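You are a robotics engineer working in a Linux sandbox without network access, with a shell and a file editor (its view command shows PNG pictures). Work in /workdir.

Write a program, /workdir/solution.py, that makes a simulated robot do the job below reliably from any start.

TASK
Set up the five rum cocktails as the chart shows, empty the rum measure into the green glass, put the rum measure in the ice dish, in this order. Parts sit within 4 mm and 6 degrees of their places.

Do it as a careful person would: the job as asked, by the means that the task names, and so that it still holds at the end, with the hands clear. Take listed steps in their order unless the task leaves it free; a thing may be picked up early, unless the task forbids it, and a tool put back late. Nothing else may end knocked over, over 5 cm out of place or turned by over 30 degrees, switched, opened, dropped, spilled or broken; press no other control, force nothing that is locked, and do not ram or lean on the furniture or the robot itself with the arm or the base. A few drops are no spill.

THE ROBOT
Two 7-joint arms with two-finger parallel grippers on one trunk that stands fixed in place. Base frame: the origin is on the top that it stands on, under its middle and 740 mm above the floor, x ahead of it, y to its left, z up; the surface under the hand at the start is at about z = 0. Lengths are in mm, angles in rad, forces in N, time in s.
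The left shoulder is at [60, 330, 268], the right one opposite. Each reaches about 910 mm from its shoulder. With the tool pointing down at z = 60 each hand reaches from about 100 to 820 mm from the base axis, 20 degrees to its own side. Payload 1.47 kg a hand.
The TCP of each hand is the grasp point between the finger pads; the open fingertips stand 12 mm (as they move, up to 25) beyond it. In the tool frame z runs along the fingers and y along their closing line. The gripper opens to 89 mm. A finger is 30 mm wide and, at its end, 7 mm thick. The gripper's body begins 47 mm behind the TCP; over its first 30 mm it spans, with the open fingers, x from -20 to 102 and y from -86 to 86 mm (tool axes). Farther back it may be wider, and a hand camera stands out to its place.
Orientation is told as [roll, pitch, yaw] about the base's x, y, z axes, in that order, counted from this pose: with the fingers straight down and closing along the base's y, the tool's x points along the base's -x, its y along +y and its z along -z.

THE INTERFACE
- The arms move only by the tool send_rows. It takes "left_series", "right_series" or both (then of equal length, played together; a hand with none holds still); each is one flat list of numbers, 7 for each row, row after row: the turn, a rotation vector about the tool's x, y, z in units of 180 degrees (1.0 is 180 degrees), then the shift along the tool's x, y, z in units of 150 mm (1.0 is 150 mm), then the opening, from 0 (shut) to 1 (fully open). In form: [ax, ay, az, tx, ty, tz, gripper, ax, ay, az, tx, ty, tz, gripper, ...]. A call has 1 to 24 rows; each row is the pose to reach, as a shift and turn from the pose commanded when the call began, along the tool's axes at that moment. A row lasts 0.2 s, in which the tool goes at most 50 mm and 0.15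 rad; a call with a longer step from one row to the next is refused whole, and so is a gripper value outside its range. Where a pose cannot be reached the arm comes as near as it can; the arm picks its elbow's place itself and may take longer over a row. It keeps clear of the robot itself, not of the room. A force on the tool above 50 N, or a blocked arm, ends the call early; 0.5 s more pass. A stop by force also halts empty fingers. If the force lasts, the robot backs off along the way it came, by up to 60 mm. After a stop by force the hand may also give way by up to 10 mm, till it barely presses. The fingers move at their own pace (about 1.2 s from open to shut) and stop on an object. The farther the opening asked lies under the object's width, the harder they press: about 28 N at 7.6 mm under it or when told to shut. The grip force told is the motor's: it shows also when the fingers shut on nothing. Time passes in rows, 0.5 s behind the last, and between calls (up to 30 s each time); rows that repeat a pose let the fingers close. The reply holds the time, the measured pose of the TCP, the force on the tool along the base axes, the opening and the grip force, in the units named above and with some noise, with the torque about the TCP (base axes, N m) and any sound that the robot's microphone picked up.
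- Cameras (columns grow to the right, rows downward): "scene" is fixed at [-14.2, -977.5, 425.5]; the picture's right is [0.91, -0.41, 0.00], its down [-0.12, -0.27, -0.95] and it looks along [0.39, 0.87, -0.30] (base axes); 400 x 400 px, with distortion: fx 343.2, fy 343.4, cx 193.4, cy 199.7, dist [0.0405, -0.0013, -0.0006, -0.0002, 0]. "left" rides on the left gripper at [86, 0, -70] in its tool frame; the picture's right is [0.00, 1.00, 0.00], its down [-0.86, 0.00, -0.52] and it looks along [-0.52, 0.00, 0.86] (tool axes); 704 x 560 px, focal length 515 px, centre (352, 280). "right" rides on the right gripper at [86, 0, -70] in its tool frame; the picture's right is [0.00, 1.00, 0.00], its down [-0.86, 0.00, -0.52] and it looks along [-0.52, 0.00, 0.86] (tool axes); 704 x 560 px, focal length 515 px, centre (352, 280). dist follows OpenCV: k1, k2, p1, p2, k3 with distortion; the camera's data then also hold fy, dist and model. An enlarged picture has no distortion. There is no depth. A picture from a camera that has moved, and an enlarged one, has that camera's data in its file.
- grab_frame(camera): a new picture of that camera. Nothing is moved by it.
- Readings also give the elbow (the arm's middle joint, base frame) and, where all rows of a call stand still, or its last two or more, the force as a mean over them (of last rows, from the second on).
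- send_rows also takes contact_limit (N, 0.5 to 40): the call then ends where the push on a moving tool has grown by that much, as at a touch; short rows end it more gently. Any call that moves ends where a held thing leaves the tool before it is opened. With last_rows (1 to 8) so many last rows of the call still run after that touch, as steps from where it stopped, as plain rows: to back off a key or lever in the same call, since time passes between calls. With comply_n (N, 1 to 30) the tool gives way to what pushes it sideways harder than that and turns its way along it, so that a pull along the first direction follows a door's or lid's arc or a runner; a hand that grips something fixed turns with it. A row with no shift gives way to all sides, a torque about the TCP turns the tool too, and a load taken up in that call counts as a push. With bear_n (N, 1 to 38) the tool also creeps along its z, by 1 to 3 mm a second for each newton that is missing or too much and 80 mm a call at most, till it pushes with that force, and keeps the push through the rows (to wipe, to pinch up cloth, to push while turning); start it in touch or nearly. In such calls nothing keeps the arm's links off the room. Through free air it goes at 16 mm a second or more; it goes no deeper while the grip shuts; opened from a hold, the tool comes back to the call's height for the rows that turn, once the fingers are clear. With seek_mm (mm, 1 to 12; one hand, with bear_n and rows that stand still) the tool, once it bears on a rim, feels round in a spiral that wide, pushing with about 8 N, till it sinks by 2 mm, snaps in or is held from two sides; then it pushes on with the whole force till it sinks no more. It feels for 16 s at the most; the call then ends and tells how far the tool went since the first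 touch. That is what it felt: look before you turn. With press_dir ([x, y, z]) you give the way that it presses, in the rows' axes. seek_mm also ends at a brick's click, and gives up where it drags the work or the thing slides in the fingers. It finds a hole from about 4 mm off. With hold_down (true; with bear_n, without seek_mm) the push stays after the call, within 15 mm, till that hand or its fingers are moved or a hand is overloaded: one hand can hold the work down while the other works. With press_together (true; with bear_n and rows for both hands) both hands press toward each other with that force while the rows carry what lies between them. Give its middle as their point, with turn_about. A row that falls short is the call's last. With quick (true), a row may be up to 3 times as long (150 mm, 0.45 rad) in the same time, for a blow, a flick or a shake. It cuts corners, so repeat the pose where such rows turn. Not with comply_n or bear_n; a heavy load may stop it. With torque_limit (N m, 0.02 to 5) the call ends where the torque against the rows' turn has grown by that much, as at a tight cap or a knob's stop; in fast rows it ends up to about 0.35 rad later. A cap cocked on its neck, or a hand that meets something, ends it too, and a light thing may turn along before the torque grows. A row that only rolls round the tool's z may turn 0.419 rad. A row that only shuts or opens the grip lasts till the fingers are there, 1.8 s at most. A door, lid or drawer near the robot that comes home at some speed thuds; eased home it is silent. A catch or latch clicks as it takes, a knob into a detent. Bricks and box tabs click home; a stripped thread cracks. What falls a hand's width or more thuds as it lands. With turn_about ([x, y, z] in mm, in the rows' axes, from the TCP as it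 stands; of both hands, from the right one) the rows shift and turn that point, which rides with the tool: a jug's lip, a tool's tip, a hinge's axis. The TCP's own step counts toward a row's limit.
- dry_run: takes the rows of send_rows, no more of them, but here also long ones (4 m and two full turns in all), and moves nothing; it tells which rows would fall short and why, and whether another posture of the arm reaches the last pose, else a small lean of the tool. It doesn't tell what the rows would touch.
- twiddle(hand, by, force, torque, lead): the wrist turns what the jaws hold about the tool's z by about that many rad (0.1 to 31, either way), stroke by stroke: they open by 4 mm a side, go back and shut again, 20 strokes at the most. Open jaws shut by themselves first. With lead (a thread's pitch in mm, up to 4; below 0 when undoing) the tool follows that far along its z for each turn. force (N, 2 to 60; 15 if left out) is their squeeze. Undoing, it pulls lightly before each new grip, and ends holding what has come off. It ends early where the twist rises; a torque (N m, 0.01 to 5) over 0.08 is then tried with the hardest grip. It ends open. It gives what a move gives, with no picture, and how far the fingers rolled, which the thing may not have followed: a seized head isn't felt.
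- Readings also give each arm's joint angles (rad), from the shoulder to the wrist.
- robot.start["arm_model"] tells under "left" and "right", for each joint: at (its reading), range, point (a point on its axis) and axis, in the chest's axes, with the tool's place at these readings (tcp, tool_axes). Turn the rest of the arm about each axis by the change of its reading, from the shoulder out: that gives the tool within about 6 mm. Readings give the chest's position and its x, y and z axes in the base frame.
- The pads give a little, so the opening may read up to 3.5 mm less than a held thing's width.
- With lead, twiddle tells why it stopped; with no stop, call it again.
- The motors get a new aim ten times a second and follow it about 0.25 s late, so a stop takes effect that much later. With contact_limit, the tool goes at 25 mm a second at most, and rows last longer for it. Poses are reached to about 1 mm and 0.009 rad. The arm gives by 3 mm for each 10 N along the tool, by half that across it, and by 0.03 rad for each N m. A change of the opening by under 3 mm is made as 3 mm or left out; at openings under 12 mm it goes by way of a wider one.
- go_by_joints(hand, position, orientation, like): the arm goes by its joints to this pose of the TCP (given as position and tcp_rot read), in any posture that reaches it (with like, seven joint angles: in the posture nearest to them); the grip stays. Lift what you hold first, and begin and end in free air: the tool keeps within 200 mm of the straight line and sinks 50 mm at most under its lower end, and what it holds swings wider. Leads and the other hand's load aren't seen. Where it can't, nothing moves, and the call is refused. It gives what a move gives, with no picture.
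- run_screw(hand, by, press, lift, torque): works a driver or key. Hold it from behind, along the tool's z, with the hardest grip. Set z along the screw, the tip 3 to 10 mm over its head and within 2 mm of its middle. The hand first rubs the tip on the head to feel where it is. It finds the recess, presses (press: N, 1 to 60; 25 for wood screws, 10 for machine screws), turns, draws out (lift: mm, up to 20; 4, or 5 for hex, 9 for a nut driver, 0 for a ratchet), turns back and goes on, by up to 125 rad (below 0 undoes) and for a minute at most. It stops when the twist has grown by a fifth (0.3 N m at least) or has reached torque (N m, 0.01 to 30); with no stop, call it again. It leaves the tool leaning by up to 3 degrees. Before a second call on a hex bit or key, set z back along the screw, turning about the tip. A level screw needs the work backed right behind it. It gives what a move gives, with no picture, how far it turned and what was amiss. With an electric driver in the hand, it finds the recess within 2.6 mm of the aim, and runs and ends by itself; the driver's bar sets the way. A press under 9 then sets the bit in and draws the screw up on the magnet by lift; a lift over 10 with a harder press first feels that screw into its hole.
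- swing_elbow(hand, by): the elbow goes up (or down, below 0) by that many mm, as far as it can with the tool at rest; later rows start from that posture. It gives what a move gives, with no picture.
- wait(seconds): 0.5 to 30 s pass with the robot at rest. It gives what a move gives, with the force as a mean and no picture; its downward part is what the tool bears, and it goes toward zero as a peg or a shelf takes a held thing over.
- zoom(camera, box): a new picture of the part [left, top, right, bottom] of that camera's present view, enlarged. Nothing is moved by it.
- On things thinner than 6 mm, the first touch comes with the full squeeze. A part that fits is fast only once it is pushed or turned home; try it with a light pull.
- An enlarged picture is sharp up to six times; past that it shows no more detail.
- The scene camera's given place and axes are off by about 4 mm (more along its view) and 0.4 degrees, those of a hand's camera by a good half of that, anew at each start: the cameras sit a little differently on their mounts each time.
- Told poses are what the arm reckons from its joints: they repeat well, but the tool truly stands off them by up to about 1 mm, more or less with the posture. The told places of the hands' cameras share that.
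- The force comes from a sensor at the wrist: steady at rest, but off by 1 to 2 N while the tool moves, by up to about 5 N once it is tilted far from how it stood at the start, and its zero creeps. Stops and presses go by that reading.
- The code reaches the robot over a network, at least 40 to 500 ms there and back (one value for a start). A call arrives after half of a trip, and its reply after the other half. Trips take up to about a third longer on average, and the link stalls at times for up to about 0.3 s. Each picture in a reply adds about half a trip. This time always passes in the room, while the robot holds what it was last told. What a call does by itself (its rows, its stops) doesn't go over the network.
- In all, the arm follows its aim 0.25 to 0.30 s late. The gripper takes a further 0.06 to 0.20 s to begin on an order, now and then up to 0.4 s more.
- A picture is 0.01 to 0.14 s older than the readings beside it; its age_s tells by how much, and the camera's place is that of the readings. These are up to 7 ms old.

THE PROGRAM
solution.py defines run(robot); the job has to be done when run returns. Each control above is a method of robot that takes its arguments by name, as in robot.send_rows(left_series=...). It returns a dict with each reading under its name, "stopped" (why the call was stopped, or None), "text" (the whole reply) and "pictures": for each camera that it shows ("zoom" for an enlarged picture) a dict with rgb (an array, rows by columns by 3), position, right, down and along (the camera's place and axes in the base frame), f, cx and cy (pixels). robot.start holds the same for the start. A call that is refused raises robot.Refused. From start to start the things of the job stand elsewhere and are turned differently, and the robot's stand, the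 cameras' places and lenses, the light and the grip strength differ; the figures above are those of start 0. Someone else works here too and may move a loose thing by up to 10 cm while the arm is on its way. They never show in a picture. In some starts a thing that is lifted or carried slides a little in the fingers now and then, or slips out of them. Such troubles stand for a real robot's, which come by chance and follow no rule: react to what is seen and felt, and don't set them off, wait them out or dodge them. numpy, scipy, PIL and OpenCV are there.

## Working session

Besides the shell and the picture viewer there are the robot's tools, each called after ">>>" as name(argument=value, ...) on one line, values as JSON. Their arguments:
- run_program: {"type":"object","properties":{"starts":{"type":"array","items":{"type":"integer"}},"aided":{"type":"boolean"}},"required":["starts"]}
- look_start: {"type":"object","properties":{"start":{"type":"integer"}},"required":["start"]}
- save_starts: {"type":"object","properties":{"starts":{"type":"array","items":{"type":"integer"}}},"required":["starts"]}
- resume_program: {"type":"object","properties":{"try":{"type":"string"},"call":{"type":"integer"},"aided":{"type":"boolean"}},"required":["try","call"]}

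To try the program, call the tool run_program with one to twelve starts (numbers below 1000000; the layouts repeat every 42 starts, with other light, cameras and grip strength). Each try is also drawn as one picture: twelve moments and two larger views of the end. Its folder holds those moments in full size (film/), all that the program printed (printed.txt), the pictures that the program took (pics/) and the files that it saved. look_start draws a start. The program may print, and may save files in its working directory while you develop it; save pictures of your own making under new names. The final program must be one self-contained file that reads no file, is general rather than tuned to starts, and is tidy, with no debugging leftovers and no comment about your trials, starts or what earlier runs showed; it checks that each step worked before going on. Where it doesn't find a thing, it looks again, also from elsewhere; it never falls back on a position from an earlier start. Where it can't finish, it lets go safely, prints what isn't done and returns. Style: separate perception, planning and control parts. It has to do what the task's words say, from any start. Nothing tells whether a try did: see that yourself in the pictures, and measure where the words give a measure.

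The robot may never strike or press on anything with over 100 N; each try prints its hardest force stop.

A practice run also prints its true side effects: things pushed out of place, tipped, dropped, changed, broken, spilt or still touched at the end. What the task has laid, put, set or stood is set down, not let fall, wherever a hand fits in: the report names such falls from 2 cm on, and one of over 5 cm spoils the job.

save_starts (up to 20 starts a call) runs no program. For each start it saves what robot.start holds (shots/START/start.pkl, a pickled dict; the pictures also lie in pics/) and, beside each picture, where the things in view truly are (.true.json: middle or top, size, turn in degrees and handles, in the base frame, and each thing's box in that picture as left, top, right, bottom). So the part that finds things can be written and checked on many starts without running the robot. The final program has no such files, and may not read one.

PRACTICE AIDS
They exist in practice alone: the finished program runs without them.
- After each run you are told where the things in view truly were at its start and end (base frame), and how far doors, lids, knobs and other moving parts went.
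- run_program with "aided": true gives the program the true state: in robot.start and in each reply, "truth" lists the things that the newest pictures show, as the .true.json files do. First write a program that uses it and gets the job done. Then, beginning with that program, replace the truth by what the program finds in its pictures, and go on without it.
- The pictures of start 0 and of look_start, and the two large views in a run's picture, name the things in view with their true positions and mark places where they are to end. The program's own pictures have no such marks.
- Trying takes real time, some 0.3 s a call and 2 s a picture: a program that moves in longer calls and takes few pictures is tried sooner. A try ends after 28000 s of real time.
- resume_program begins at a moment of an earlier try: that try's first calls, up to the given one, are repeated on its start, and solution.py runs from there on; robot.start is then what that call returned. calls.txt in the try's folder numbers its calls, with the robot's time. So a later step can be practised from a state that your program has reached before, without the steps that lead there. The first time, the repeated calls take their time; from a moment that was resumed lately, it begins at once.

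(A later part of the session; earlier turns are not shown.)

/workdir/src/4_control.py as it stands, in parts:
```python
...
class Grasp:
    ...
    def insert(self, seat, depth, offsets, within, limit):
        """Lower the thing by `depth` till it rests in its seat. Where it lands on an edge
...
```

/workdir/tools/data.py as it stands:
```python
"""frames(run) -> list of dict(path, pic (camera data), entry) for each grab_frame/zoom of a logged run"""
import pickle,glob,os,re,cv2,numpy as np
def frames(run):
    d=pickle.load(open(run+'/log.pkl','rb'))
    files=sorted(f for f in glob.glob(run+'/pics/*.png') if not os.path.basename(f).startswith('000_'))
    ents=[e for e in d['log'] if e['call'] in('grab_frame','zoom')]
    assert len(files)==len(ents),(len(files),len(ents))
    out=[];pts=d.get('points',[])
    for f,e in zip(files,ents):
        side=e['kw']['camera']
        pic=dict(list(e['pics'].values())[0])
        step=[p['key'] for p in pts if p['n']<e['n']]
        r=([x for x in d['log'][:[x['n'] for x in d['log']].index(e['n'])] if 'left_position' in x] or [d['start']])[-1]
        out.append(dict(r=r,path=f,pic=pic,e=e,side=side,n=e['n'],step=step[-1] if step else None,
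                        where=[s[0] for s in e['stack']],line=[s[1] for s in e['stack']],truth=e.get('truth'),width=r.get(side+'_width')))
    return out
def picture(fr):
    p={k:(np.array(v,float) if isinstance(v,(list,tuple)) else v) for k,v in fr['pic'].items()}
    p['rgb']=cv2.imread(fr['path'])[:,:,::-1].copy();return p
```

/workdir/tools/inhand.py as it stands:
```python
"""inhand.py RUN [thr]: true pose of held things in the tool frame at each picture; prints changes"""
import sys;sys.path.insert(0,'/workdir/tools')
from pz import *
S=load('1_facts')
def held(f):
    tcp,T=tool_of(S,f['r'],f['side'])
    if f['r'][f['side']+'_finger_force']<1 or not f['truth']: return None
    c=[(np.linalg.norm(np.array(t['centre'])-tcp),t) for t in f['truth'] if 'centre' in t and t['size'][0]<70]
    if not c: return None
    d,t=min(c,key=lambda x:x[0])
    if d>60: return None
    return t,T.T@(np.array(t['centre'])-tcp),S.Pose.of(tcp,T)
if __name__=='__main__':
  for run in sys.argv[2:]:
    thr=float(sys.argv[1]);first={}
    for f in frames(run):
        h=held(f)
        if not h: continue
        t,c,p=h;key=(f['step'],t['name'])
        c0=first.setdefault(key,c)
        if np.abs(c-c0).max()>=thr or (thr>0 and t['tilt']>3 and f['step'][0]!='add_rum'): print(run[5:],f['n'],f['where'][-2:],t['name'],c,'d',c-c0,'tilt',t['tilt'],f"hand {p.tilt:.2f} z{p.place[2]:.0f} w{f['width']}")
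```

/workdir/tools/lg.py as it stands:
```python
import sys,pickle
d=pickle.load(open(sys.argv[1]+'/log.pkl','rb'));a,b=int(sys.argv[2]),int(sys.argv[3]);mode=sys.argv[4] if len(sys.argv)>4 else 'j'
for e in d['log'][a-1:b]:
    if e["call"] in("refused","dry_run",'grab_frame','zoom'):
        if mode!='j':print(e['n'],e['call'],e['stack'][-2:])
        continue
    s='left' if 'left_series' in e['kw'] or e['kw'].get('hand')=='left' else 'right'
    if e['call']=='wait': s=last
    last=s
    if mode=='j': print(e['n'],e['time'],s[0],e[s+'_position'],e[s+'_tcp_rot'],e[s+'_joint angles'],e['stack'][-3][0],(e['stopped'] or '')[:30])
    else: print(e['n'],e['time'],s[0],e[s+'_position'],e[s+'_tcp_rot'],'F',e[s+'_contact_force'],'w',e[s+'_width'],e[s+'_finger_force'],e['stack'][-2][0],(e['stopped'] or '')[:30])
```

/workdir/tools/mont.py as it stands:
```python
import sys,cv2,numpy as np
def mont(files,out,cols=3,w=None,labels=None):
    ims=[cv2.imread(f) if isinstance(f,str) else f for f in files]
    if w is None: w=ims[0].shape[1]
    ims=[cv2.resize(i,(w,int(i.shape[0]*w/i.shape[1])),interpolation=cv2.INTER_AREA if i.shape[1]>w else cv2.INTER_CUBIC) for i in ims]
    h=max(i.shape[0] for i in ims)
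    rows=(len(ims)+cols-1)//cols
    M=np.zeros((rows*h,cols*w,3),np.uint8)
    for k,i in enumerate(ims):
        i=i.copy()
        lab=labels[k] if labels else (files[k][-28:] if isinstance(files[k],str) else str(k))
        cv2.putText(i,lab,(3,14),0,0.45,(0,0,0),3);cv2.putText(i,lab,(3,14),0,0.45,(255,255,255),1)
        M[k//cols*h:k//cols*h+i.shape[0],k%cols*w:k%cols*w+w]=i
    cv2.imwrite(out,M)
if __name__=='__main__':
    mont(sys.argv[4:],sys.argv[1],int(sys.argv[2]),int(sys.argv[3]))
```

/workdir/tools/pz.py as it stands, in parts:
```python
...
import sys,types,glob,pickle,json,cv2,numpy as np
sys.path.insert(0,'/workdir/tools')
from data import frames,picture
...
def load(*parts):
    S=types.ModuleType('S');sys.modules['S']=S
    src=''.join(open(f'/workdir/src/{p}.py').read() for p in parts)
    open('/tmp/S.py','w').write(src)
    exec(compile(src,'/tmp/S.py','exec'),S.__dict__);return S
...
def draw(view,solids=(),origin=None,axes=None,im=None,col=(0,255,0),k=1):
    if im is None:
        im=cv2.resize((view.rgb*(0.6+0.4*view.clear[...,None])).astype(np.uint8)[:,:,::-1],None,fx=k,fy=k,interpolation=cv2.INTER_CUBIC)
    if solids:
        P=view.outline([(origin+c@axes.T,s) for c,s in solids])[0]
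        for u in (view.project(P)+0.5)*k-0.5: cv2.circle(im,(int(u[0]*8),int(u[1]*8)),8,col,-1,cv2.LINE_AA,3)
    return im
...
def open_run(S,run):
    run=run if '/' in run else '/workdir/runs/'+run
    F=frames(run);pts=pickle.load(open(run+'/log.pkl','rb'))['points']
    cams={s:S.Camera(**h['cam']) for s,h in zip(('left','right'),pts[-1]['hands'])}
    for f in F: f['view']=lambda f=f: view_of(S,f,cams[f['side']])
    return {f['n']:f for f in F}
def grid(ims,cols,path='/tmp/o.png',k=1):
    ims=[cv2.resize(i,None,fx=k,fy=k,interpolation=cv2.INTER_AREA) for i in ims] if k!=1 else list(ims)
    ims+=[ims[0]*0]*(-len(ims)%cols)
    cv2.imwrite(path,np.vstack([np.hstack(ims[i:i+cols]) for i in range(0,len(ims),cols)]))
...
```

```bash
cd /workdir; grep -A70 "place_glass orange" runs/027_start3/log.txt | cut -c1-150 | head -60; python3 tools/inhand.py 2 runs/027_* | cut -c1-170 | awk '!s[$1$5$6$7]++'
```

```text
[92] == place_glass orange
[95] plan left 0.0 2.28
[99]   loc orange glass [2.42 0.87 0.79] 0.0 s0.80 m0.80 v1.00
[101]   loc orange glass [ 0.47 -0.05  0.79] 0.0 s0.73 m0.73 v1.00
[111]   held [ 1.06  0.   -0.78] -0.3 s0.47
[112]   loc board [-0.13 -0.62  1.52] 0.0 s0.81 m0.81 v0.24
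[114]   loc board [0.19 0.54 0.83] 0.1 s0.72 m0.72 v0.17
[119]   insert [0. 0. 0.] True [ 0.33 -0.57  5.1 ] [ 0.2 -0.4 -0.3]
[122]   insert [1.6 0.  0. ] True [ 1.44 -0.1   5.2 ] [-0.4  0.  -0.7]
[127]   insert [0.8  1.39 0.  ] True [0.64 0.9  5.5 ] [ 0.  -0.2 -1.7]
[131]   insert [-0.8   1.39  0.  ] True [-0.46  1.4   4.9 ] [ 0.1 -0.5 -1.8]
[136]   insert [-1.6  0.   0. ] True [-1.36 -0.1   4.7 ] [-0.1  0.  -0.7]
[139]   insert [-0.8  -1.39  0.  ] True [-0.36 -1.7   5.  ] [ 0.  -0.1 -1.8]
[142]   insert [ 0.8  -1.39  0.  ] True [ 0.8  -1.71  4.9 ] [ 0.  -0.2 -0.4]
[145]   insert [3.2 0.  0. ] True [ 2.9  -0.71 10.  ] [-0.3 -0.6 -0.3]
[149]   insert [2.59 1.88 0.  ] True [2.4  0.89 9.8 ] [-0.3 -0.7  0. ]
[152]   insert [0.99 3.04 0.  ] True [ 0.91  2.41 10.4 ] [-0.4 -1.4 -1.7]
[155]   insert [-0.99  3.04  0.  ] True [-0.81  2.83 10.1 ] [-0.1 -1.6 -1.9]
[158]   insert [-2.59  1.88  0.  ] True [-2.1   1.59  9.9 ] [ 1.  -1.3 -0.9]
[162]   insert [-3.2  0.   0. ] True [-2.   -0.55 10.1 ] [ 1.1 -0.6 -0.8]
[165]   insert [-2.59 -1.88  0.  ] True [-1.5  -2.15  9.7 ] [ 1.5 -0.4 -0.9]
[168]   insert [-0.99 -3.04  0.  ] True [-0.58 -3.83  9.9 ] [ 0.3 -0.3 -0.2]
[171]   insert [ 0.99 -3.04  0.  ] True [ 1.52 -3.23  9.7 ] [ 0.5 -0.6 -0.3]
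[174]   insert [ 2.59 -1.88  0.  ] True [ 2.62 -1.93  9.9 ] [ 0.2 -0.6 -0.1]
[175] Trouble: the orange glass does not go into its place.
[186] plan left 0.0 2.28
[190]   loc orange glass [ 0.39  0.1  -0.36] 0.0 s0.26 m0.26 v1.00
[190] Trouble: the orange glass is not where it was.
[193] unmoved orange glass [-2.18  1.98  0.  ] 0.53
[193] found board 217 34 -75; dish 330 440 35; rack 286 -317 95; yellow glass 481 -247 0; red glass 416 167 0; measure 497 410 0; ice 322 399 23; ice 
[195] plan left 0.0 2.28
[199]   loc orange glass [ 2.7  -2.06 -0.31] 0.0 s0.25 m0.25 v1.00
[199] Trouble: the orange glass is not where it was.
[202] unmoved orange glass [-0.13 -0.27  0.  ] 0.54
[202] found board 217 34 -75; dish 330 440 35; rack 286 -317 95; yellow glass 481 -247 0; red glass 416 167 0; measure 497 410 0; ice 322 399 23; ice 
[204] plan left 0.0 2.28
[208]   loc orange glass [ 2.71 -1.6  -0.37] 0.0 s0.26 m0.26 v1.00
[208] Trouble: the orange glass is not where it was.
[211] unmoved orange glass [ 0.39 -0.18  0.  ] 0.53
[211] found board 217 34 -75; dish 330 440 35; rack 286 -317 95; yellow glass 481 -247 0; red glass 416 167 0; measure 497 410 0; ice 322 399 23; ice 
[213] plan left 0.0 2.28
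[217]   loc orange glass [ 2.35 -1.46 -0.35] 0.0 s0.25 m0.25 v1.00
[217] Trouble: the orange glass is not where it was.
[220] unmoved orange glass [-0.34 -0.25  0.  ] 0.56
[220] found board 217 34 -75; dish 330 440 35; rack 286 -317 95; yellow glass 481 -247 0; red glass 416 167 0; measure 497 410 0; ice 322 399 23; ice 
[222] plan left 0.0 2.28
[226]   loc orange glass [ 2.67 -1.34 -0.23] 0.0 s0.26 m0.26 v1.00
[226] Trouble: the orange glass is not where it was.
[226] == stand_clear
[229] Not done: put the orange glass on the board; put the yellow glass on the board; put the red glass on the board; put ice into the green glass; pu
real 555s {'go_by_joints': 35, 'dry_run': 31, 'send_rows': 328, 'grab_frame': 43}
027_start14 47 ['inspect', 'look'] green glass [ 0.46 -0.7  17.5 ] d [ 0.36 -1.11 -3.8 ] tilt 1 hand -0.00 z190 w56.3
027_start14 108 ['inspect', 'look'] orange glass [-0.58  0.06 34.3 ] d [-0.44  0.16 13.3 ] tilt 0 hand 0.00 z190 w56.8
027_start14 111 ['look', 'look'] orange glass [-1.14 -0.31 34.6 ] d [-1.   -0.21 13.6 ] tilt 0 hand 0.00 z96 w56.8
027_start16 76 ['inspect', 'look'] blue glass [-1.41  0.49 43.4 ] d [-0.45  0.18 22.6 ] tilt 1 hand -0.00 z189 w56.8
027_start16 77 ['look', 'look'] blue glass [-1.91 -0.37 43.4 ] d [-0.95 -0.68 22.61] tilt 1 hand -0.00 z189 w56.8
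027_start16 79 ['look', 'look'] blue glass [-1.61 -0.04 43.2 ] d [-0.65 -0.35 22.4 ] tilt 0 hand 0.00 z97 w56.8
027_start16 153 ['inspect', 'look'] orange glass [-0.92 -0.46 25.6 ] d [-0.32 -0.57  4.6 ] tilt 0 hand 0.00 z191 w56.4
027_start16 156 ['look', 'look'] orange glass [-0.89 -0.1  25.6 ] d [-0.3  -0.21  4.6 ] tilt 0 hand 0.00 z100 w56.4
027_start16 217 ['inspect', 'look'] red glass [ 0.89 -0.35 14.3 ] d [ 1.42 -0.38 -7.1 ] tilt 0 hand 0.00 z191 w55.9
027_start16 218 ['look', 'look'] red glass [-0.08 -0.61 14.3 ] d [ 0.46 -0.63 -7.1 ] tilt 0 hand 0.00 z191 w55.9
027_start29 418 ['take', 'look'] pineapple wedge [ 1.26  0.16 29.9 ] d [ 0.95  0.55 -2.2 ] tilt 1 hand 0.00 z57 w6.7
027_start33 464 ['take', 'look'] rum measure [10.53 -0.34  6.25] d [20.61 -0.7  -1.14] tilt 1 hand -0.80 z40 w42.3
027_start33 469 ['inspect', 'look'] rum measure [10.18 -0.47  6.17] d [20.26 -0.82 -1.23] tilt 0 hand -0.80 z191 w42.3
027_start33 472 ['look', 'look'] rum measure [ 9.87 -0.19  6.5 ] d [19.95 -0.55 -0.9 ] tilt 0 hand -0.80 z71 w42.3
027_start6 137 ['inspect', 'look'] yellow glass [-0.51 -0.21 23.2 ] d [0.12 0.05 2.4 ] tilt 0 hand -0.00 z190 w56.8
027_start6 138 ['look', 'look'] yellow glass [-0.26  0.76 23.2 ] d [0.38 1.02 2.4 ] tilt 0 hand -0.00 z190 w56.8
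027_start6 140 ['look', 'look'] yellow glass [-0.64 -0.35 23.2 ] d [-0.01 -0.09  2.4 ] tilt 0 hand -0.01 z98 w56.8
027_start6 203 ['look', 'look'] ice block [-0.9  -0.47 35.4 ] d [0.09 0.07 3.5 ] tilt 1 hand 0.00 z189 w30.8
027_start6 205 ['look', 'look'] ice block [-1.36  0.06 35.1 ] d [-0.37  0.61  3.2 ] tilt 1 hand 0.00 z152 w30.8
027_start6 452 ['look', 'look'] rum measure [-6.97  0.88  6.82] d [ 2.37  0.25 -0.41] tilt 20 hand 0.57 z192 w40.8
027_start6 455 ['pour', 'look'] rum measure [-6.67  1.1   7.01] d [ 2.67  0.47 -0.22] tilt 20 hand 0.57 z132 w40.8
027_start6 460 ['inspect', 'look'] rum measure [-6.44  1.93  6.94] d [ 2.9   1.31 -0.3 ] tilt 20 hand 0.57 z131 w40.8
027_start6 464 ['inspect', 'look'] rum measure [-6.95  1.29  6.45] d [ 2.39  0.66 -0.78] tilt 4 hand 0.95 z188 w40.8
027_start6 465 ['look', 'look'] rum measure [-6.39  1.03  7.23] d [2.95 0.41 0.  ] tilt 4 hand 0.95 z188 w40.8
027_start6 467 ['look', 'look'] rum measure [-6.94  1.55  6.72] d [ 2.4   0.92 -0.52] tilt 3 hand 0.90 z64 w40.8
027_start7 156 ['look', 'look'] yellow glass [ 5.55  1.22 20.16] d [ 0.55  2.37 -0.17] tilt 0 hand -0.30 z95 w56.9
027_start9 467 ['inspect', 'look'] rum measure [-2.69 -0.66  3.45] d [ 6.07 -0.38 -3.89] tilt 4 hand 0.94 z185 w40.8
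027_start9 470 ['look', 'look'] rum measure [-2.85 -0.02  3.47] d [ 5.91  0.26 -3.87] tilt 0 hand 0.89 z57 w40.8
```

```bash
cd /workdir; python3 tools/lg.py runs/027_start15 108 123 f | cut -c1-170; echo; python3 tools/lg.py runs/027_start33 432 446 f | cut -c1-170; grep -A30 "add_rum" runs/027_start33/log.txt | cut -c1-140; sed -n 110,125p runs/027_start15/calls.txt | cut -c1-200
```

```text
108 grab_frame [('take', 1551), ('look', 1198)]
109 196.0 l [497.5, 5.7, 110.5] [-0.003, 0.0, 2.356] F [-0.1, 0.0, -0.1] w 75.9 0.1 follow 
110 grab_frame [('take', 1551), ('look', 1198)]
111 197.9 l [497.5, 5.6, 110.9] [-0.003, 0.002, 2.356] F [0.0, 0.0, -0.1] w 75.9 0.0 follow 
112 201.8 l [497.5, 5.6, 62.1] [-0.003, 0.002, 2.356] F [0.4, -0.2, 0.0] w 75.9 0.0 follow 
113 203.4 l [496.5, 7.6, 62.7] [-0.003, 0.002, 2.356] F [0.3, 0.1, 0.0] w 75.9 0.0 settle 
114 205.6 l [496.5, 7.6, 62.7] [-0.003, 0.002, 2.356] F [0.4, -0.2, -0.1] w 56.8 27.1 set_opening 
115 grab_frame [('take', 1561), ('look', 1198)]
116 208.1 l [496.9, 7.7, 80.6] [-0.003, 0.002, 2.356] F [0.2, -0.1, -1.6] w 56.8 27.2 follow 
117 209.9 l [496.8, 7.3, 190.8] [-0.003, 0.002, 2.356] F [0.1, 0.0, -1.7] w 56.8 26.8 follow 
118 dry_run [('find_route', 1301), ('can_follow', 1223)]
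119 212.8 l [274.7, -5.3, 190.5] [-0.003, 0.004, 2.021] F [0.6, 0.3, -1.0] w 50.4 0.0 follow stopped in row 7 (left hand): 
120 215.0 l [274.7, -5.7, 190.7] [-0.003, 0.004, 2.021] F [0.4, -0.1, -0.2] w 50.4 0.2 recover 
121 grab_frame [('recover', 1605), ('look', 1198)]
122 dry_run [('find_route', 1301), ('can_follow', 1223)]
123 217.8 l [330.5, -5.3, 330.2] [0.0, 0.002, 2.129] F [0.1, -0.3, -0.2] w 50.4 0.1 follow 

432 597.4 r [193.1, 7.1, 136.6] [-0.009, 0.559, 2.611] F [-0.1, 0.6, -0.4] w 42.1 17.1 follow 
433 grab_frame [('pour', 1667), ('look', 1198)]
434 602.6 r [197.7, 4.5, 128.7] [-0.005, -0.169, 2.618] F [-0.3, 0.1, -0.7] w 42.1 16.4 follow 
435 607.5 r [214.8, -5.0, 140.1] [-0.011, -0.889, 2.625] F [-0.6, -0.2, -0.5] w 42.1 16.0 follow 
436 611.1 r [214.8, -5.0, 140.0] [-0.011, -0.889, 2.625] F [-0.4, -0.4, -0.6] w 42.1 16.8 pour 
437 615.1 r [192.3, 7.7, 137.3] [-0.007, 0.56, 2.614] F [0.2, 0.7, -0.5] w 42.1 16.1 follow 
438 grab_frame [('inspect', 1384), ('look', 1198)]
439 617.0 r [192.8, 6.7, 194.2] [-0.005, 0.558, 2.613] F [0.4, 0.7, -0.5] w 42.1 15.9 follow 
440 dry_run [('find_route', 1301), ('can_follow', 1223)]
441 623.1 r [369.6, 181.6, 195.5] [-0.012, 0.571, -2.19] F [0.4, 0.5, -0.4] w 41.6 15.4 follow 
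442 627.4 r [316.4, 182.3, 194.5] [0.01, 0.693, -0.197] F [-0.3, -0.1, 0.3] w 35.2 0.1 follow stopped in row 18 (right hand)
443 629.6 r [316.7, 182.1, 194.5] [0.009, 0.691, -0.201] F [-0.4, -0.1, -0.3] w 35.2 0.1 recover 
444 grab_frame [('recover', 1605), ('look', 1198)]
445 dry_run [('find_route', 1301), ('can_follow', 1223)]
446 632.3 r [329.9, 181.9, 330.6] [-0.002, 0.002, -0.221] F [-0.1, 0.3, 0.0] w 35.2 0.1 follow 
[410] == add_rum
[414] plan right 0.95 2.01
[418]   loc measure [ 0.57 -1.03  0.66] 0.0 s0.86 m0.86 v1.00
[420]   loc measure [0.08 0.16 1.01] 0.0 s0.67 m0.67 v0.90
[430]   loc green glass [ 0.12 -0.29  0.66] 0.0 s0.79 m0.79 v0.90
[433]   rum 0.24
[438]   held [-0.16  0.    0.95] -0.6 s0.74
[438]   rum 0.07
[442] STOP stopped in row 18 (right hand): the held thing left the tool; the commanded pose is now the measured one
[442] SOUND heard thud
[442] Trouble: stopped in row 18 (right hand): the held thing left the tool; the commanded pose is now the measured one.
[451] unmoved measure [-25.53   0.58   0.  ] 0.04
[451] cand measure [371.38 183.99] 0.84 True
[451]   ice peaks [0.06, 0.06, 0.06, 0.06]
[451] found board 219 -199 -90; dish 196 182 63; rack 399 -441 51; measure 371 184 0
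[453] plan left -0.8 2.02
[457]   out of sight measure
[459]   loc measure [-1.46  0.76 -0.26] 0.0 s0.67 m0.67 v1.00
[469]   held [-2.4   0.   -0.82] 3.0 s0.22
[470]   out of sight dish
[472]   loc dish [ 0.26 -0.61  0.29] -0.3 s0.89 m0.89 v0.30
[475]   insert [0. 0. 0.] True [-0.19  0.49 -0.7 ] [0.6 0.7 0.6]
[478]   loc measure [ 2.49 -1.48  0.49] 0.0 s0.64 m0.64 v1.00
[478] == stand_clear
[482] All done.
real 1159s {'go_by_joints': 48, 'dry_run': 51, 'send_rows': 770, 'grab_frame': 137, 'wait': 10}
110 196.3 s grab_frame
111 197.9 s send_rows
112 201.8 s send_rows
113 203.4 s send_rows
114 205.6 s send_rows
115 205.9 s grab_frame
116 208.1 s send_rows
117 209.9 s send_rows
118 210.7 s dry_run
119 212.8 s send_rows
120 215.0 s wait
121 215.3 s grab_frame
122 215.8 s dry_run
123 217.8 s send_rows
124 220.9 s go_by_joints
125 223.8 s go_by_joints
```

```bash
cd /workdir; python3 tools/inhand.py 0 runs/027_start3 | tail -6 | cut -c1-170; python3 tools/lg.py runs/027_start3 99 122 f | cut -c1-150; cat > /tmp/v.py <<'E'
import sys;sys.path.insert(0,'/workdir/tools')
from pz import *
S=load('1_facts','2a_core','2b_find');S.print=lambda *a:0
F=open_run(S,sys.argv[1]);k=float(sys.argv[2])
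grid([cv2.putText(draw(F[int(n)]['view']()),n,(10,30),0,1,(0,0,255),2) for n in sys.argv[4:]],int(sys.argv[3]),k=k)
E
python3 /tmp/v.py 027_start3 0.6 3 99 101 107 111 190 199 2>&1 | tail -1
```

```text
027_start3 84 ['look', 'look'] blue glass [-0.04 -0.26 21.  ] d [ 0.5  -0.67  0.1 ] tilt 0 hand 0.00 z190 w56.8
027_start3 86 ['look', 'look'] blue glass [ 0.48  0.08 21.2 ] d [ 1.02 -0.32  0.3 ] tilt 0 hand 0.00 z95 w56.8
027_start3 106 ['take', 'look'] orange glass [-1.7   0.85 20.9 ] d [0. 0. 0.] tilt 0 hand 0.00 z62 w56.8
027_start3 111 ['inspect', 'look'] orange glass [-1.35  0.15 21.8 ] d [ 0.34 -0.7   0.9 ] tilt 0 hand 0.00 z190 w56.4
027_start3 112 ['look', 'look'] orange glass [-1.35  0.15 21.8 ] d [ 0.34 -0.7   0.9 ] tilt 0 hand 0.00 z190 w56.4
027_start3 114 ['look', 'look'] orange glass [-1.16  0.6  21.3 ] d [ 0.54 -0.24  0.4 ] tilt 0 hand 0.00 z94 w56.4
99 grab_frame [('take', 1551), ('look', 1198)]
100 163.2 l [467.2, 9.4, 109.4] [0.0, 0.0, 2.355] F [-0.2, -0.1, -0.2] w 76.3 0.1 follow 
101 grab_frame [('take', 1551), ('look', 1198)]
102 164.7 l [467.1, 9.4, 109.5] [0.0, 0.0, 2.356] F [-0.1, 0.0, -0.3] w 76.3 0.1 follow 
103 168.4 l [467.4, 9.3, 62.0] [0.0, -0.002, 2.356] F [0.1, -0.2, -0.2] w 76.3 0.0 follow 
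104 169.9 l [468.7, 9.3, 61.9] [0.0, 0.0, 2.356] F [0.1, -0.3, -0.2] w 76.3 0.0 settle 
105 172.0 l [468.8, 9.4, 61.9] [0.0, 0.0, 2.356] F [0.2, -0.1, -0.2] w 56.8 22.3 set_opening 
106 grab_frame [('take', 1561), ('look', 1198)]
107 174.1 l [468.1, 9.5, 79.9] [0.0, 0.0, 2.356] F [-0.1, -0.1, -1.8] w 56.8 21.9 follow 
108 175.8 l [468.7, 8.9, 188.7] [0.0, 0.0, 2.355] F [0.1, -0.2, -1.7] w 56.8 21.9 follow 
109 dry_run [('find_route', 1301), ('can_follow', 1223)]
110 178.9 l [227.8, 36.9, 189.8] [0.0, 0.0, 2.091] F [0.0, -0.2, -1.8] w 56.4 21.3 follow 
111 grab_frame [('inspect', 1384), ('look', 1198)]
112 grab_frame [('look', 1377), ('look', 1198)]
113 181.4 l [227.1, 36.3, 94.3] [0.0, 0.0, 2.093] F [-0.2, -0.1, -1.8] w 56.4 20.9 follow 
114 grab_frame [('look', 1377), ('look', 1198)]
115 182.9 l [227.2, 36.2, 94.5] [0.0, 0.0, 2.093] F [-0.1, -0.1, -1.7] w 56.4 21.2 follow 
116 184.4 l [228.9, 37.7, 86.8] [0.0, 0.0, 2.093] F [0.1, 0.0, -1.8] w 56.4 21.1 settle 
117 185.9 l [227.9, 37.4, 87.6] [0.0, 0.0, 2.093] F [-0.1, -0.1, -1.8] w 56.4 21.3 settle 
118 187.4 l [228.1, 36.5, 87.4] [0.0, 0.0, 2.093] F [-0.1, -0.1, -1.7] w 56.4 21.6 settle 
119 189.1 l [228.6, 36.6, 80.0] [0.0, 0.003, 2.093] F [0.2, -0.4, -0.3] w 56.4 21.6 follow stopped in row 5 (left hand): 
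120 190.6 l [228.9, 36.8, 88.0] [0.0, 0.0, 2.093] F [0.1, 0.0, -1.9] w 56.4 21.9 follow 
121 192.1 l [229.9, 37.3, 87.4] [0.0, 0.0, 2.093] F [-0.2, -0.2, -1.9] w 56.4 21.0 settle 
122 193.8 l [229.8, 36.9, 80.1] [0.0, 0.0, 2.093] F [-0.4, 0.0, -0.7] w 56.4 21.0 follow stopped in row 5 (left hand): 
KeyError: 107
```

```bash
cd /workdir; python3 /tmp/v.py 027_start3 0.7 3 99 101 106 111 190 199 2>&1 | tail -1; python3 - <<'E'
import sys;sys.path.insert(0,'/workdir/tools')
from pz import *
from data import frames
for f in frames('/workdir/runs/027_start3'):
    if f['n'] in(99,106,111,114,190,193): print(f['n'],[(t['centre'],t['tilt'],t['foot_top_z']) for t in f['truth'] if t['name']=='orange glass'])
E
```

```text
99 [([468.0, 10.0, 41.0], 0, [0.0, 82.0])]
106 [([467.0, 10.0, 41.0], 0, [0.0, 82.0])]
111 [([227.0, 38.0, 168.0], 0, [127.0, 210.0])]
114 [([226.0, 37.0, 73.0], 0, [32.0, 114.0])]
190 [([467.0, 12.0, 41.0], 0, [0.0, 82.0])]
193 [([467.0, 12.0, 41.0], 0, [0.0, 82.0])]
```

View /tmp/o.png

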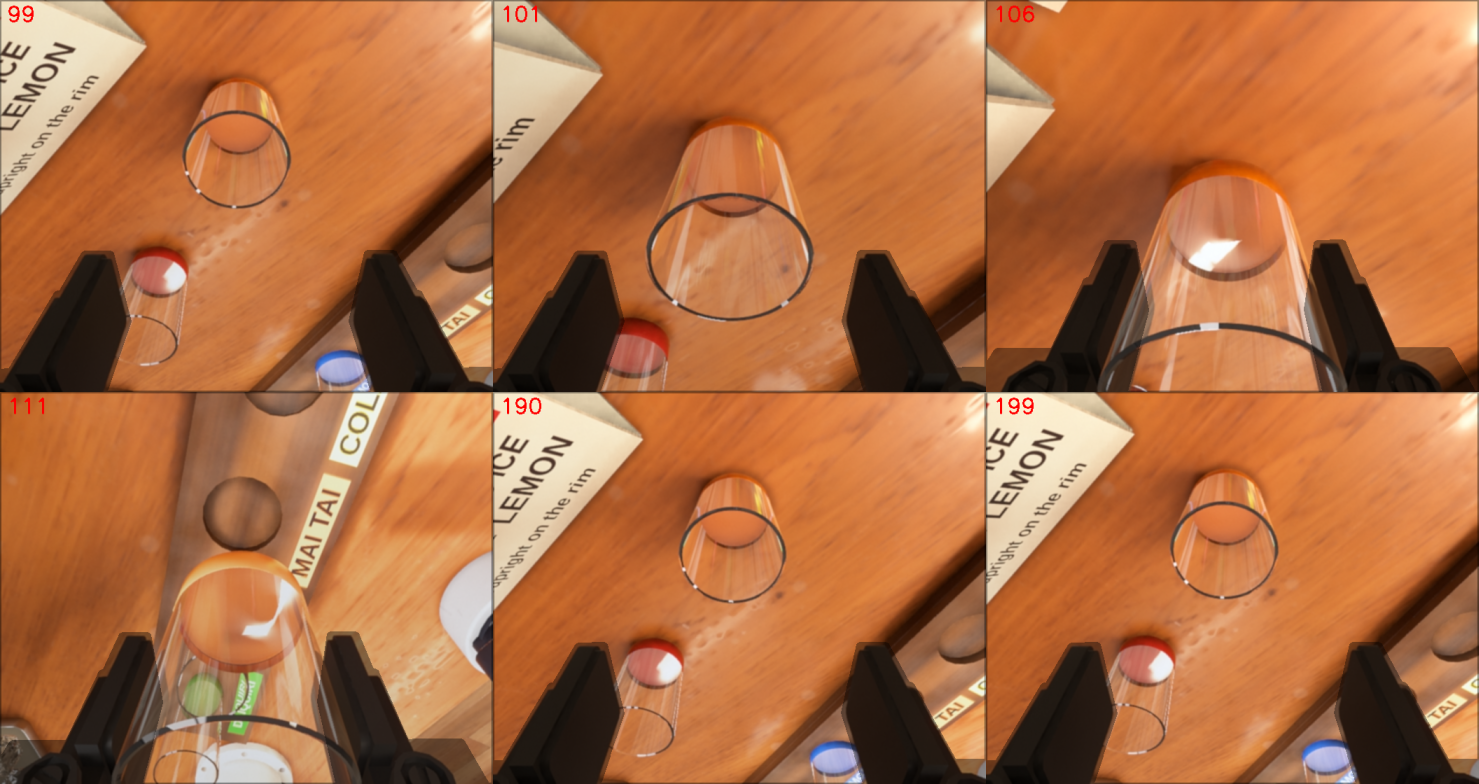

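```bash
cd /workdir; grep -A32 "add_ice orange" runs/027_start12/log.txt | grep -v cand | cut -c1-330; grep -A16 "garnish yellow" runs/027_start29/log.txt | cut -c1-150;  grep -A12 "add_ice blue" runs/027_start6/log.txt | cut -c1-150; grep -A12 "place_glass blue" runs/027_start16/log.txt | cut -c1-150; grep -h "held" runs/027_*/log.txt | awk '{print $NF}' | sort | uniq -c | tr '\n' ' '; grep -h "rum 0" runs/027_*/log.txt | awk '{printf $NF" "}'
```

```text
[233] == add_ice orange
[240] plan right 0.25 2.03
[244]   loc dish [-1.46 -0.69 -2.47] 0.1 s0.91 m0.91 v0.90
[244]   loc ice [ 0.24 -0.01 -0.  ] -2.1 s0.27 m0.17 v1.00
[246]   loc ice [ 0.72  0.17 -0.04] -0.1 s0.22 m0.06 v1.00
[246] Trouble: the ice is not where it was.
[248] DRY (row 6: the arm is stretched; short by 14.0 mm and 0.017 rad; no clear
[249] DRY (row 4: the arm is stretched; short by 21.0 mm and 0.017 rad; no clear
[250] DRY (row 4: the arm is stretched; short by 21.0 mm and 0.017 rad; no clear
[257] unmoved dish [1.32 2.81 0.  ] 0.82
[257]   ice peaks [0.55, 0.09, 0.08, 0.05]
[257] found board 273 -80 -89; rack 232 -456 116; measure 466 252 0; orange 293 -426 116; lemon 262 -441 116; lime 232 -456 116; pineapple 201 -471 116; lime 170 -485 116; dish 298 342 38; ice 255 346 38
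[261] plan right 0.25 2.03
[265]   loc dish [-0.21 -1.72 -2.38] 0.0 s0.87 m0.87 v0.91
[265]   loc ice [-0.47  0.34 -0.02] -0.8 s0.25 m0.14 v1.00
[267]   loc ice [0.28 0.13 0.16] -1.6 s0.25 m0.09 v1.00
[267] Trouble: the ice is not where it was.
[269] DRY (row 6: the arm is stretched; short by 14.0 mm and 0.017 rad; no clear
[270] DRY (row 4: the arm is stretched; short by 26.0 mm and 0.017 rad; no clear
[271] DRY (row 4: the arm is stretched; short by 26.0 mm and 0.017 rad; no clear
[278] unmoved dish [-1.23  0.27  0.  ] 0.86
[278]   ice peaks [0.54, 0.09, 0.07, 0.05]
[278] found board 273 -80 -89; rack 232 -456 116; measure 466 252 0; orange 293 -426 116; lemon 262 -441 116; lime 232 -456 116; pineapple 201 -471 116; lime 170 -485 116; dish 296 340 38; ice 256 346 38
[282] plan right 0.25 2.03
[286]   loc dish [ 0.26 -1.02 -2.1 ] -0.0 s0.91 m0.91 v0.89
[286]   loc ice [-0.9   0.15  0.01] -1.0 s0.23 m0.13 v1.00
[288]   loc ice [-0.58 -0.12  0.1 ] -2.2 s0.26 m0.09 v1.00
[288] Trouble: the ice is not where it was.
[290] DRY (row 5: the arm is stretched; short by 4.0 mm and 0.0 rad; no clear po
[291] DRY (row 4: the arm is stretched; short by 29.0 mm and 0.017 rad; no clear
[292] DRY (row 4: the arm is stretched; short by 29.0 mm and 0.017 rad; no clear
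[299] unmoved dish [0.55 2.62 0.  ] 0.82
[299]   ice peaks [0.55, 0.09, 0.08, 0.04]
[341] == garnish yellow
[344] plan left 0.0 2.31
[348]   loc rack [ 0.22 -0.46 -1.01] -0.1 s0.82 m0.82 v1.00
[348]   loc pineapple [-0.27 -0.01 -0.01] 0.0 s0.79 m0.79 v1.00
[350]   loc pineapple [-0.17  0.95  0.35] 0.0 s0.85 m0.85 v1.00
[361]   loc yellow glass [-0.4   0.19  0.27] 0.0 s0.82 m0.82 v0.69
[363]   loc yellow glass [0.08 0.12 0.45] 0.0 s0.74 m0.74 v0.57
[369]   insert [ 0. -0.  0.] True [ 0.24 -0.13 24.  ] [ 0.7 -0.6  1.1]
[373]   insert [-0.56  0.83 -0.  ] True [-0.39  0.61 23.7 ] [ 0.9 -0.5  0.6]
[376]   insert [ 0.56 -0.83  0.  ] True [ 0.84 -1.03 23.2 ] [ 0.6 -0.3  0.6]
[379]   insert [-1.11  1.66 -0.  ] True [-1.66  1.97 22.9 ] [ 0.6 -0.4  0.3]
[383]   insert [ 1.11 -1.66  0.  ] True [ 1.24 -1.93 22.5 ] [ 0.6 -0.3  0.5]
[386]   insert [-1.67  2.49 -0.  ] True [-1.46  2.27 22.2 ] [ 0.4 -0.4  1.2]
[389]   insert [ 1.67 -2.49  0.  ] True [ 0.94 -2.33 21.9 ] [ 0.7 -0.5  0.3]
[392]   insert [-2.23  3.32 -0.  ] True [-1.36  3.07 21.9 ] [ 0.8 -0.6  0.8]
[395]   insert [ 2.23 -3.32  0.  ] True [ 2.14 -3.33 21.3 ] [ 0.8 -0.5  0.3]
[396] Trouble: the pineapple does not go into its place.
[211] == add_ice blue
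[214] plan left 0.0 2.05
[218]   loc dish [0.23 0.92 0.63] 0.0 s0.94 m0.94 v0.44
[218]   loc ice [ 5.04 10.39  0.03] 12.1 s0.17 m0.52 v1.00
[220]   loc ice [9.1  3.86 0.21] 15.4 s0.30 m0.53 v1.00
[222] Trouble: the fingers do not get hold of the ice.
[229] unmoved dish [-0.57  0.66  0.  ] 0.92
[229]   ice peaks [0.52, 0.48, 0.09, 0.06]
[229] found board 256 321 -95; rack 250 -39 97; measure 491 558 0; orange 317 -31 97; lemon 284 -35 97; lime 250 -39 97; pineapple 216 -43 97; lime 18
[231] plan left 0.0 2.17
[235]   loc dish [-0.19 -0.74  0.68] -0.0 s0.91 m0.91 v1.00
[235]   loc ice [ 0.54 -0.08  0.12] -1.7 s0.50 m0.57 v1.00
[237]   loc ice [ 0.37 -0.53 -0.49] 0.8 s0.53 m0.54 v1.00
[58] == place_glass blue
[61] plan right 0.0 2.3
[65]   loc blue glass [0.97 0.65 1.67] 0.0 s0.75 m0.75 v1.00
[67]   loc blue glass [ 0.37 -0.12  1.47] 0.0 s0.80 m0.80 v1.00
[76]   held [-6.25  0.   -9.77] -5.5 s0.27
[77]   loc board [0.12 0.24 0.66] 0.1 s0.73 m0.73 v0.38
[79]   loc board [0.46 0.28 1.2 ] -0.1 s0.64 m0.64 v0.19
[83] Trouble: the right arm fell short.
[84] Trouble: the right arm fell short.
[95] plan right 0.0 2.3
[99]   loc blue glass [ 3.94  3.7  -0.29] 0.0 s0.27 m0.27 v1.00
[99] Trouble: the blue glass is not where it was.
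[106] unmoved blue glass [1.51 0.28 0.  ] 0.34
      2 one       2 one.       1 s0.22       1 s0.27       1 s0.30       1 s0.40       1 s0.42       4 s0.43       4 s0.45       8 s0.46       5 s0.47       3 s0.48       3 s0.49       5 s0.50       2 s0.51       6 s0.52       3 s0.53       5 s0.54       5 s0.55       2 s0.56       3 s0.57       2 s0.59       2 s0.60       2 s0.61       1 s0.64       1 s0.69       2 s0.74 0.3 0.06 0.27 0.06 0.44 0.11 0.24 0.07 0.17 0.05 0.35 0.08 0.14 0.04 0.3 0.06 
```

```bash
cd /workdir; python3 /tmp/v.py 027_start12 0.55 4 244 246 257 265 2>&1 | tail -1; cp /tmp/o.png /tmp/o1.png;  python3 /tmp/v.py 027_start29 0.55 4 348 350 361 363 2>&1 | tail -1; cp /tmp/o.png /tmp/o2.png; python3 /tmp/v.py 027_start6 0.55 4 218 220 235 237; python3 -c "
import cv2,numpy as np
cv2.imwrite('/tmp/o.png',np.vstack([cv2.imread(f'/tmp/{n}.png') for n in('o1','o2','o')]))"; python3 tools/inhand.py 0 runs/027_start29 | grep pine | cut -c1-170;python3 - <<'E'
import sys;sys.path.insert(0,'/workdir/tools')
from pz import *
from data import frames
for f in frames('/workdir/runs/027_start29'):
    if f['n'] in(350,356,361,363): print(f['n'],f['r'][f['side']+'_position'],f['r'][f['side']+'_tcp_rot'],[(t['centre'],t['yaw'],t['tilt'],t['foot_top_z']) for t in f['truth'] if t['name'][:3] in('pin','yel')])
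E
```

```text
027_start29 356 ['take', 'look'] pineapple wedge [ 0.32 -0.39 32.1 ] d [0. 0. 0.] tilt 0 hand -0.00 z59 w6.7
027_start29 361 ['look', 'look'] pineapple wedge [ 0.65 -0.6  32.  ] d [ 0.33 -0.21 -0.1 ] tilt 0 hand 0.00 z190 w6.7
027_start29 363 ['look', 'look'] pineapple wedge [ 0.85 -0.49 31.9 ] d [ 0.53 -0.1  -0.2 ] tilt 0 hand 0.00 z158 w6.7
027_start29 418 ['take', 'look'] pineapple wedge [ 1.26  0.16 29.9 ] d [ 0.95  0.55 -2.2 ] tilt 1 hand 0.00 z57 w6.7
027_start29 423 ['look', 'look'] pineapple wedge [ 0.61  0.02 30.2 ] d [ 0.29  0.41 -1.9 ] tilt 1 hand 0.00 z190 w6.7
027_start29 425 ['look', 'look'] pineapple wedge [ 0.94  0.24 30.4 ] d [ 0.62  0.63 -1.7 ] tilt 1 hand 0.00 z159 w6.7
027_start29 463 ['take', 'look'] pineapple wedge [ 3.45  0.28 28.09] d [ 3.13  0.67 -4.01] tilt 1 hand -0.00 z55 w6.7
027_start29 468 ['look', 'look'] pineapple wedge [ 3.91 -0.19 27.91] d [ 3.59  0.19 -4.19] tilt 1 hand 0.00 z190 w6.7
027_start29 470 ['look', 'look'] pineapple wedge [ 3.16  0.02 28.81] d [ 2.84  0.41 -3.29] tilt 1 hand 0.00 z159 w6.7
027_start29 515 ['take', 'look'] pineapple wedge [ 2.59 -0.83 26.8 ] d [ 2.27 -0.44 -5.3 ] tilt 0 hand 0.00 z54 w6.7
027_start29 520 ['look', 'look'] pineapple wedge [ 3.19  0.31 26.81] d [ 2.88  0.7  -5.29] tilt 0 hand 0.00 z190 w6.7
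027_start29 522 ['look', 'look'] pineapple wedge [ 2.94 -0.23 26.81] d [ 2.63  0.16 -5.29] tilt 0 hand 0.00 z158 w6.7
027_start29 571 ['take', 'look'] pineapple wedge [ 6.2   0.11 27.5 ] d [ 5.89  0.49 -4.6 ] tilt 1 hand 0.00 z54 w6.7
027_start29 576 ['look', 'look'] pineapple wedge [ 6.38  0.38 27.62] d [ 6.06  0.77 -4.48] tilt 1 hand 0.00 z190 w6.7
027_start29 578 ['look', 'look'] pineapple wedge [ 6.99 -0.19 27.22] d [ 6.67  0.2  -4.88] tilt 1 hand 0.00 z159 w6.7
027_start29 628 ['take', 'look'] pineapple wedge [ 4.92 -0.3  25.72] d [ 4.6   0.09 -6.38] tilt 0 hand 0.00 z53 w6.7
027_start29 633 ['look', 'look'] pineapple wedge [ 4.69  0.32 26.12] d [ 4.38  0.71 -5.98] tilt 0 hand 0.00 z189 w6.7
027_start29 635 ['look', 'look'] pineapple wedge [ 4.72 -0.27 26.21] d [ 4.4   0.12 -5.89] tilt 0 hand 0.00 z158 w6.7
350 [313.6, -71.6, 86.6] [0.0, -0.003, 1.621] [([314.0, -70.0, 27.0], -87.0, 0, [5.0, 49.0])]
356 [313.6, -69.8, 59.1] [0.0, -0.003, 1.621] [([314.0, -70.0, 27.0], -87.0, 0, [5.0, 49.0])]
361 [358.2, 120.4, 190.0] [0.005, 0.004, 2.159] [([343.0, 145.0, 54.0], -85.0, 0, [13.0, 95.0]), ([359.0, 120.0, 158.0], -56.0, 0, [136.0, 180.0])]
363 [358.2, 120.6, 157.9] [0.005, 0.003, 2.157] [([343.0, 145.0, 54.0], -85.0, 0, [13.0, 95.0]), ([359.0, 120.0, 126.0], -56.0, 0, [104.0, 148.0])]
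```

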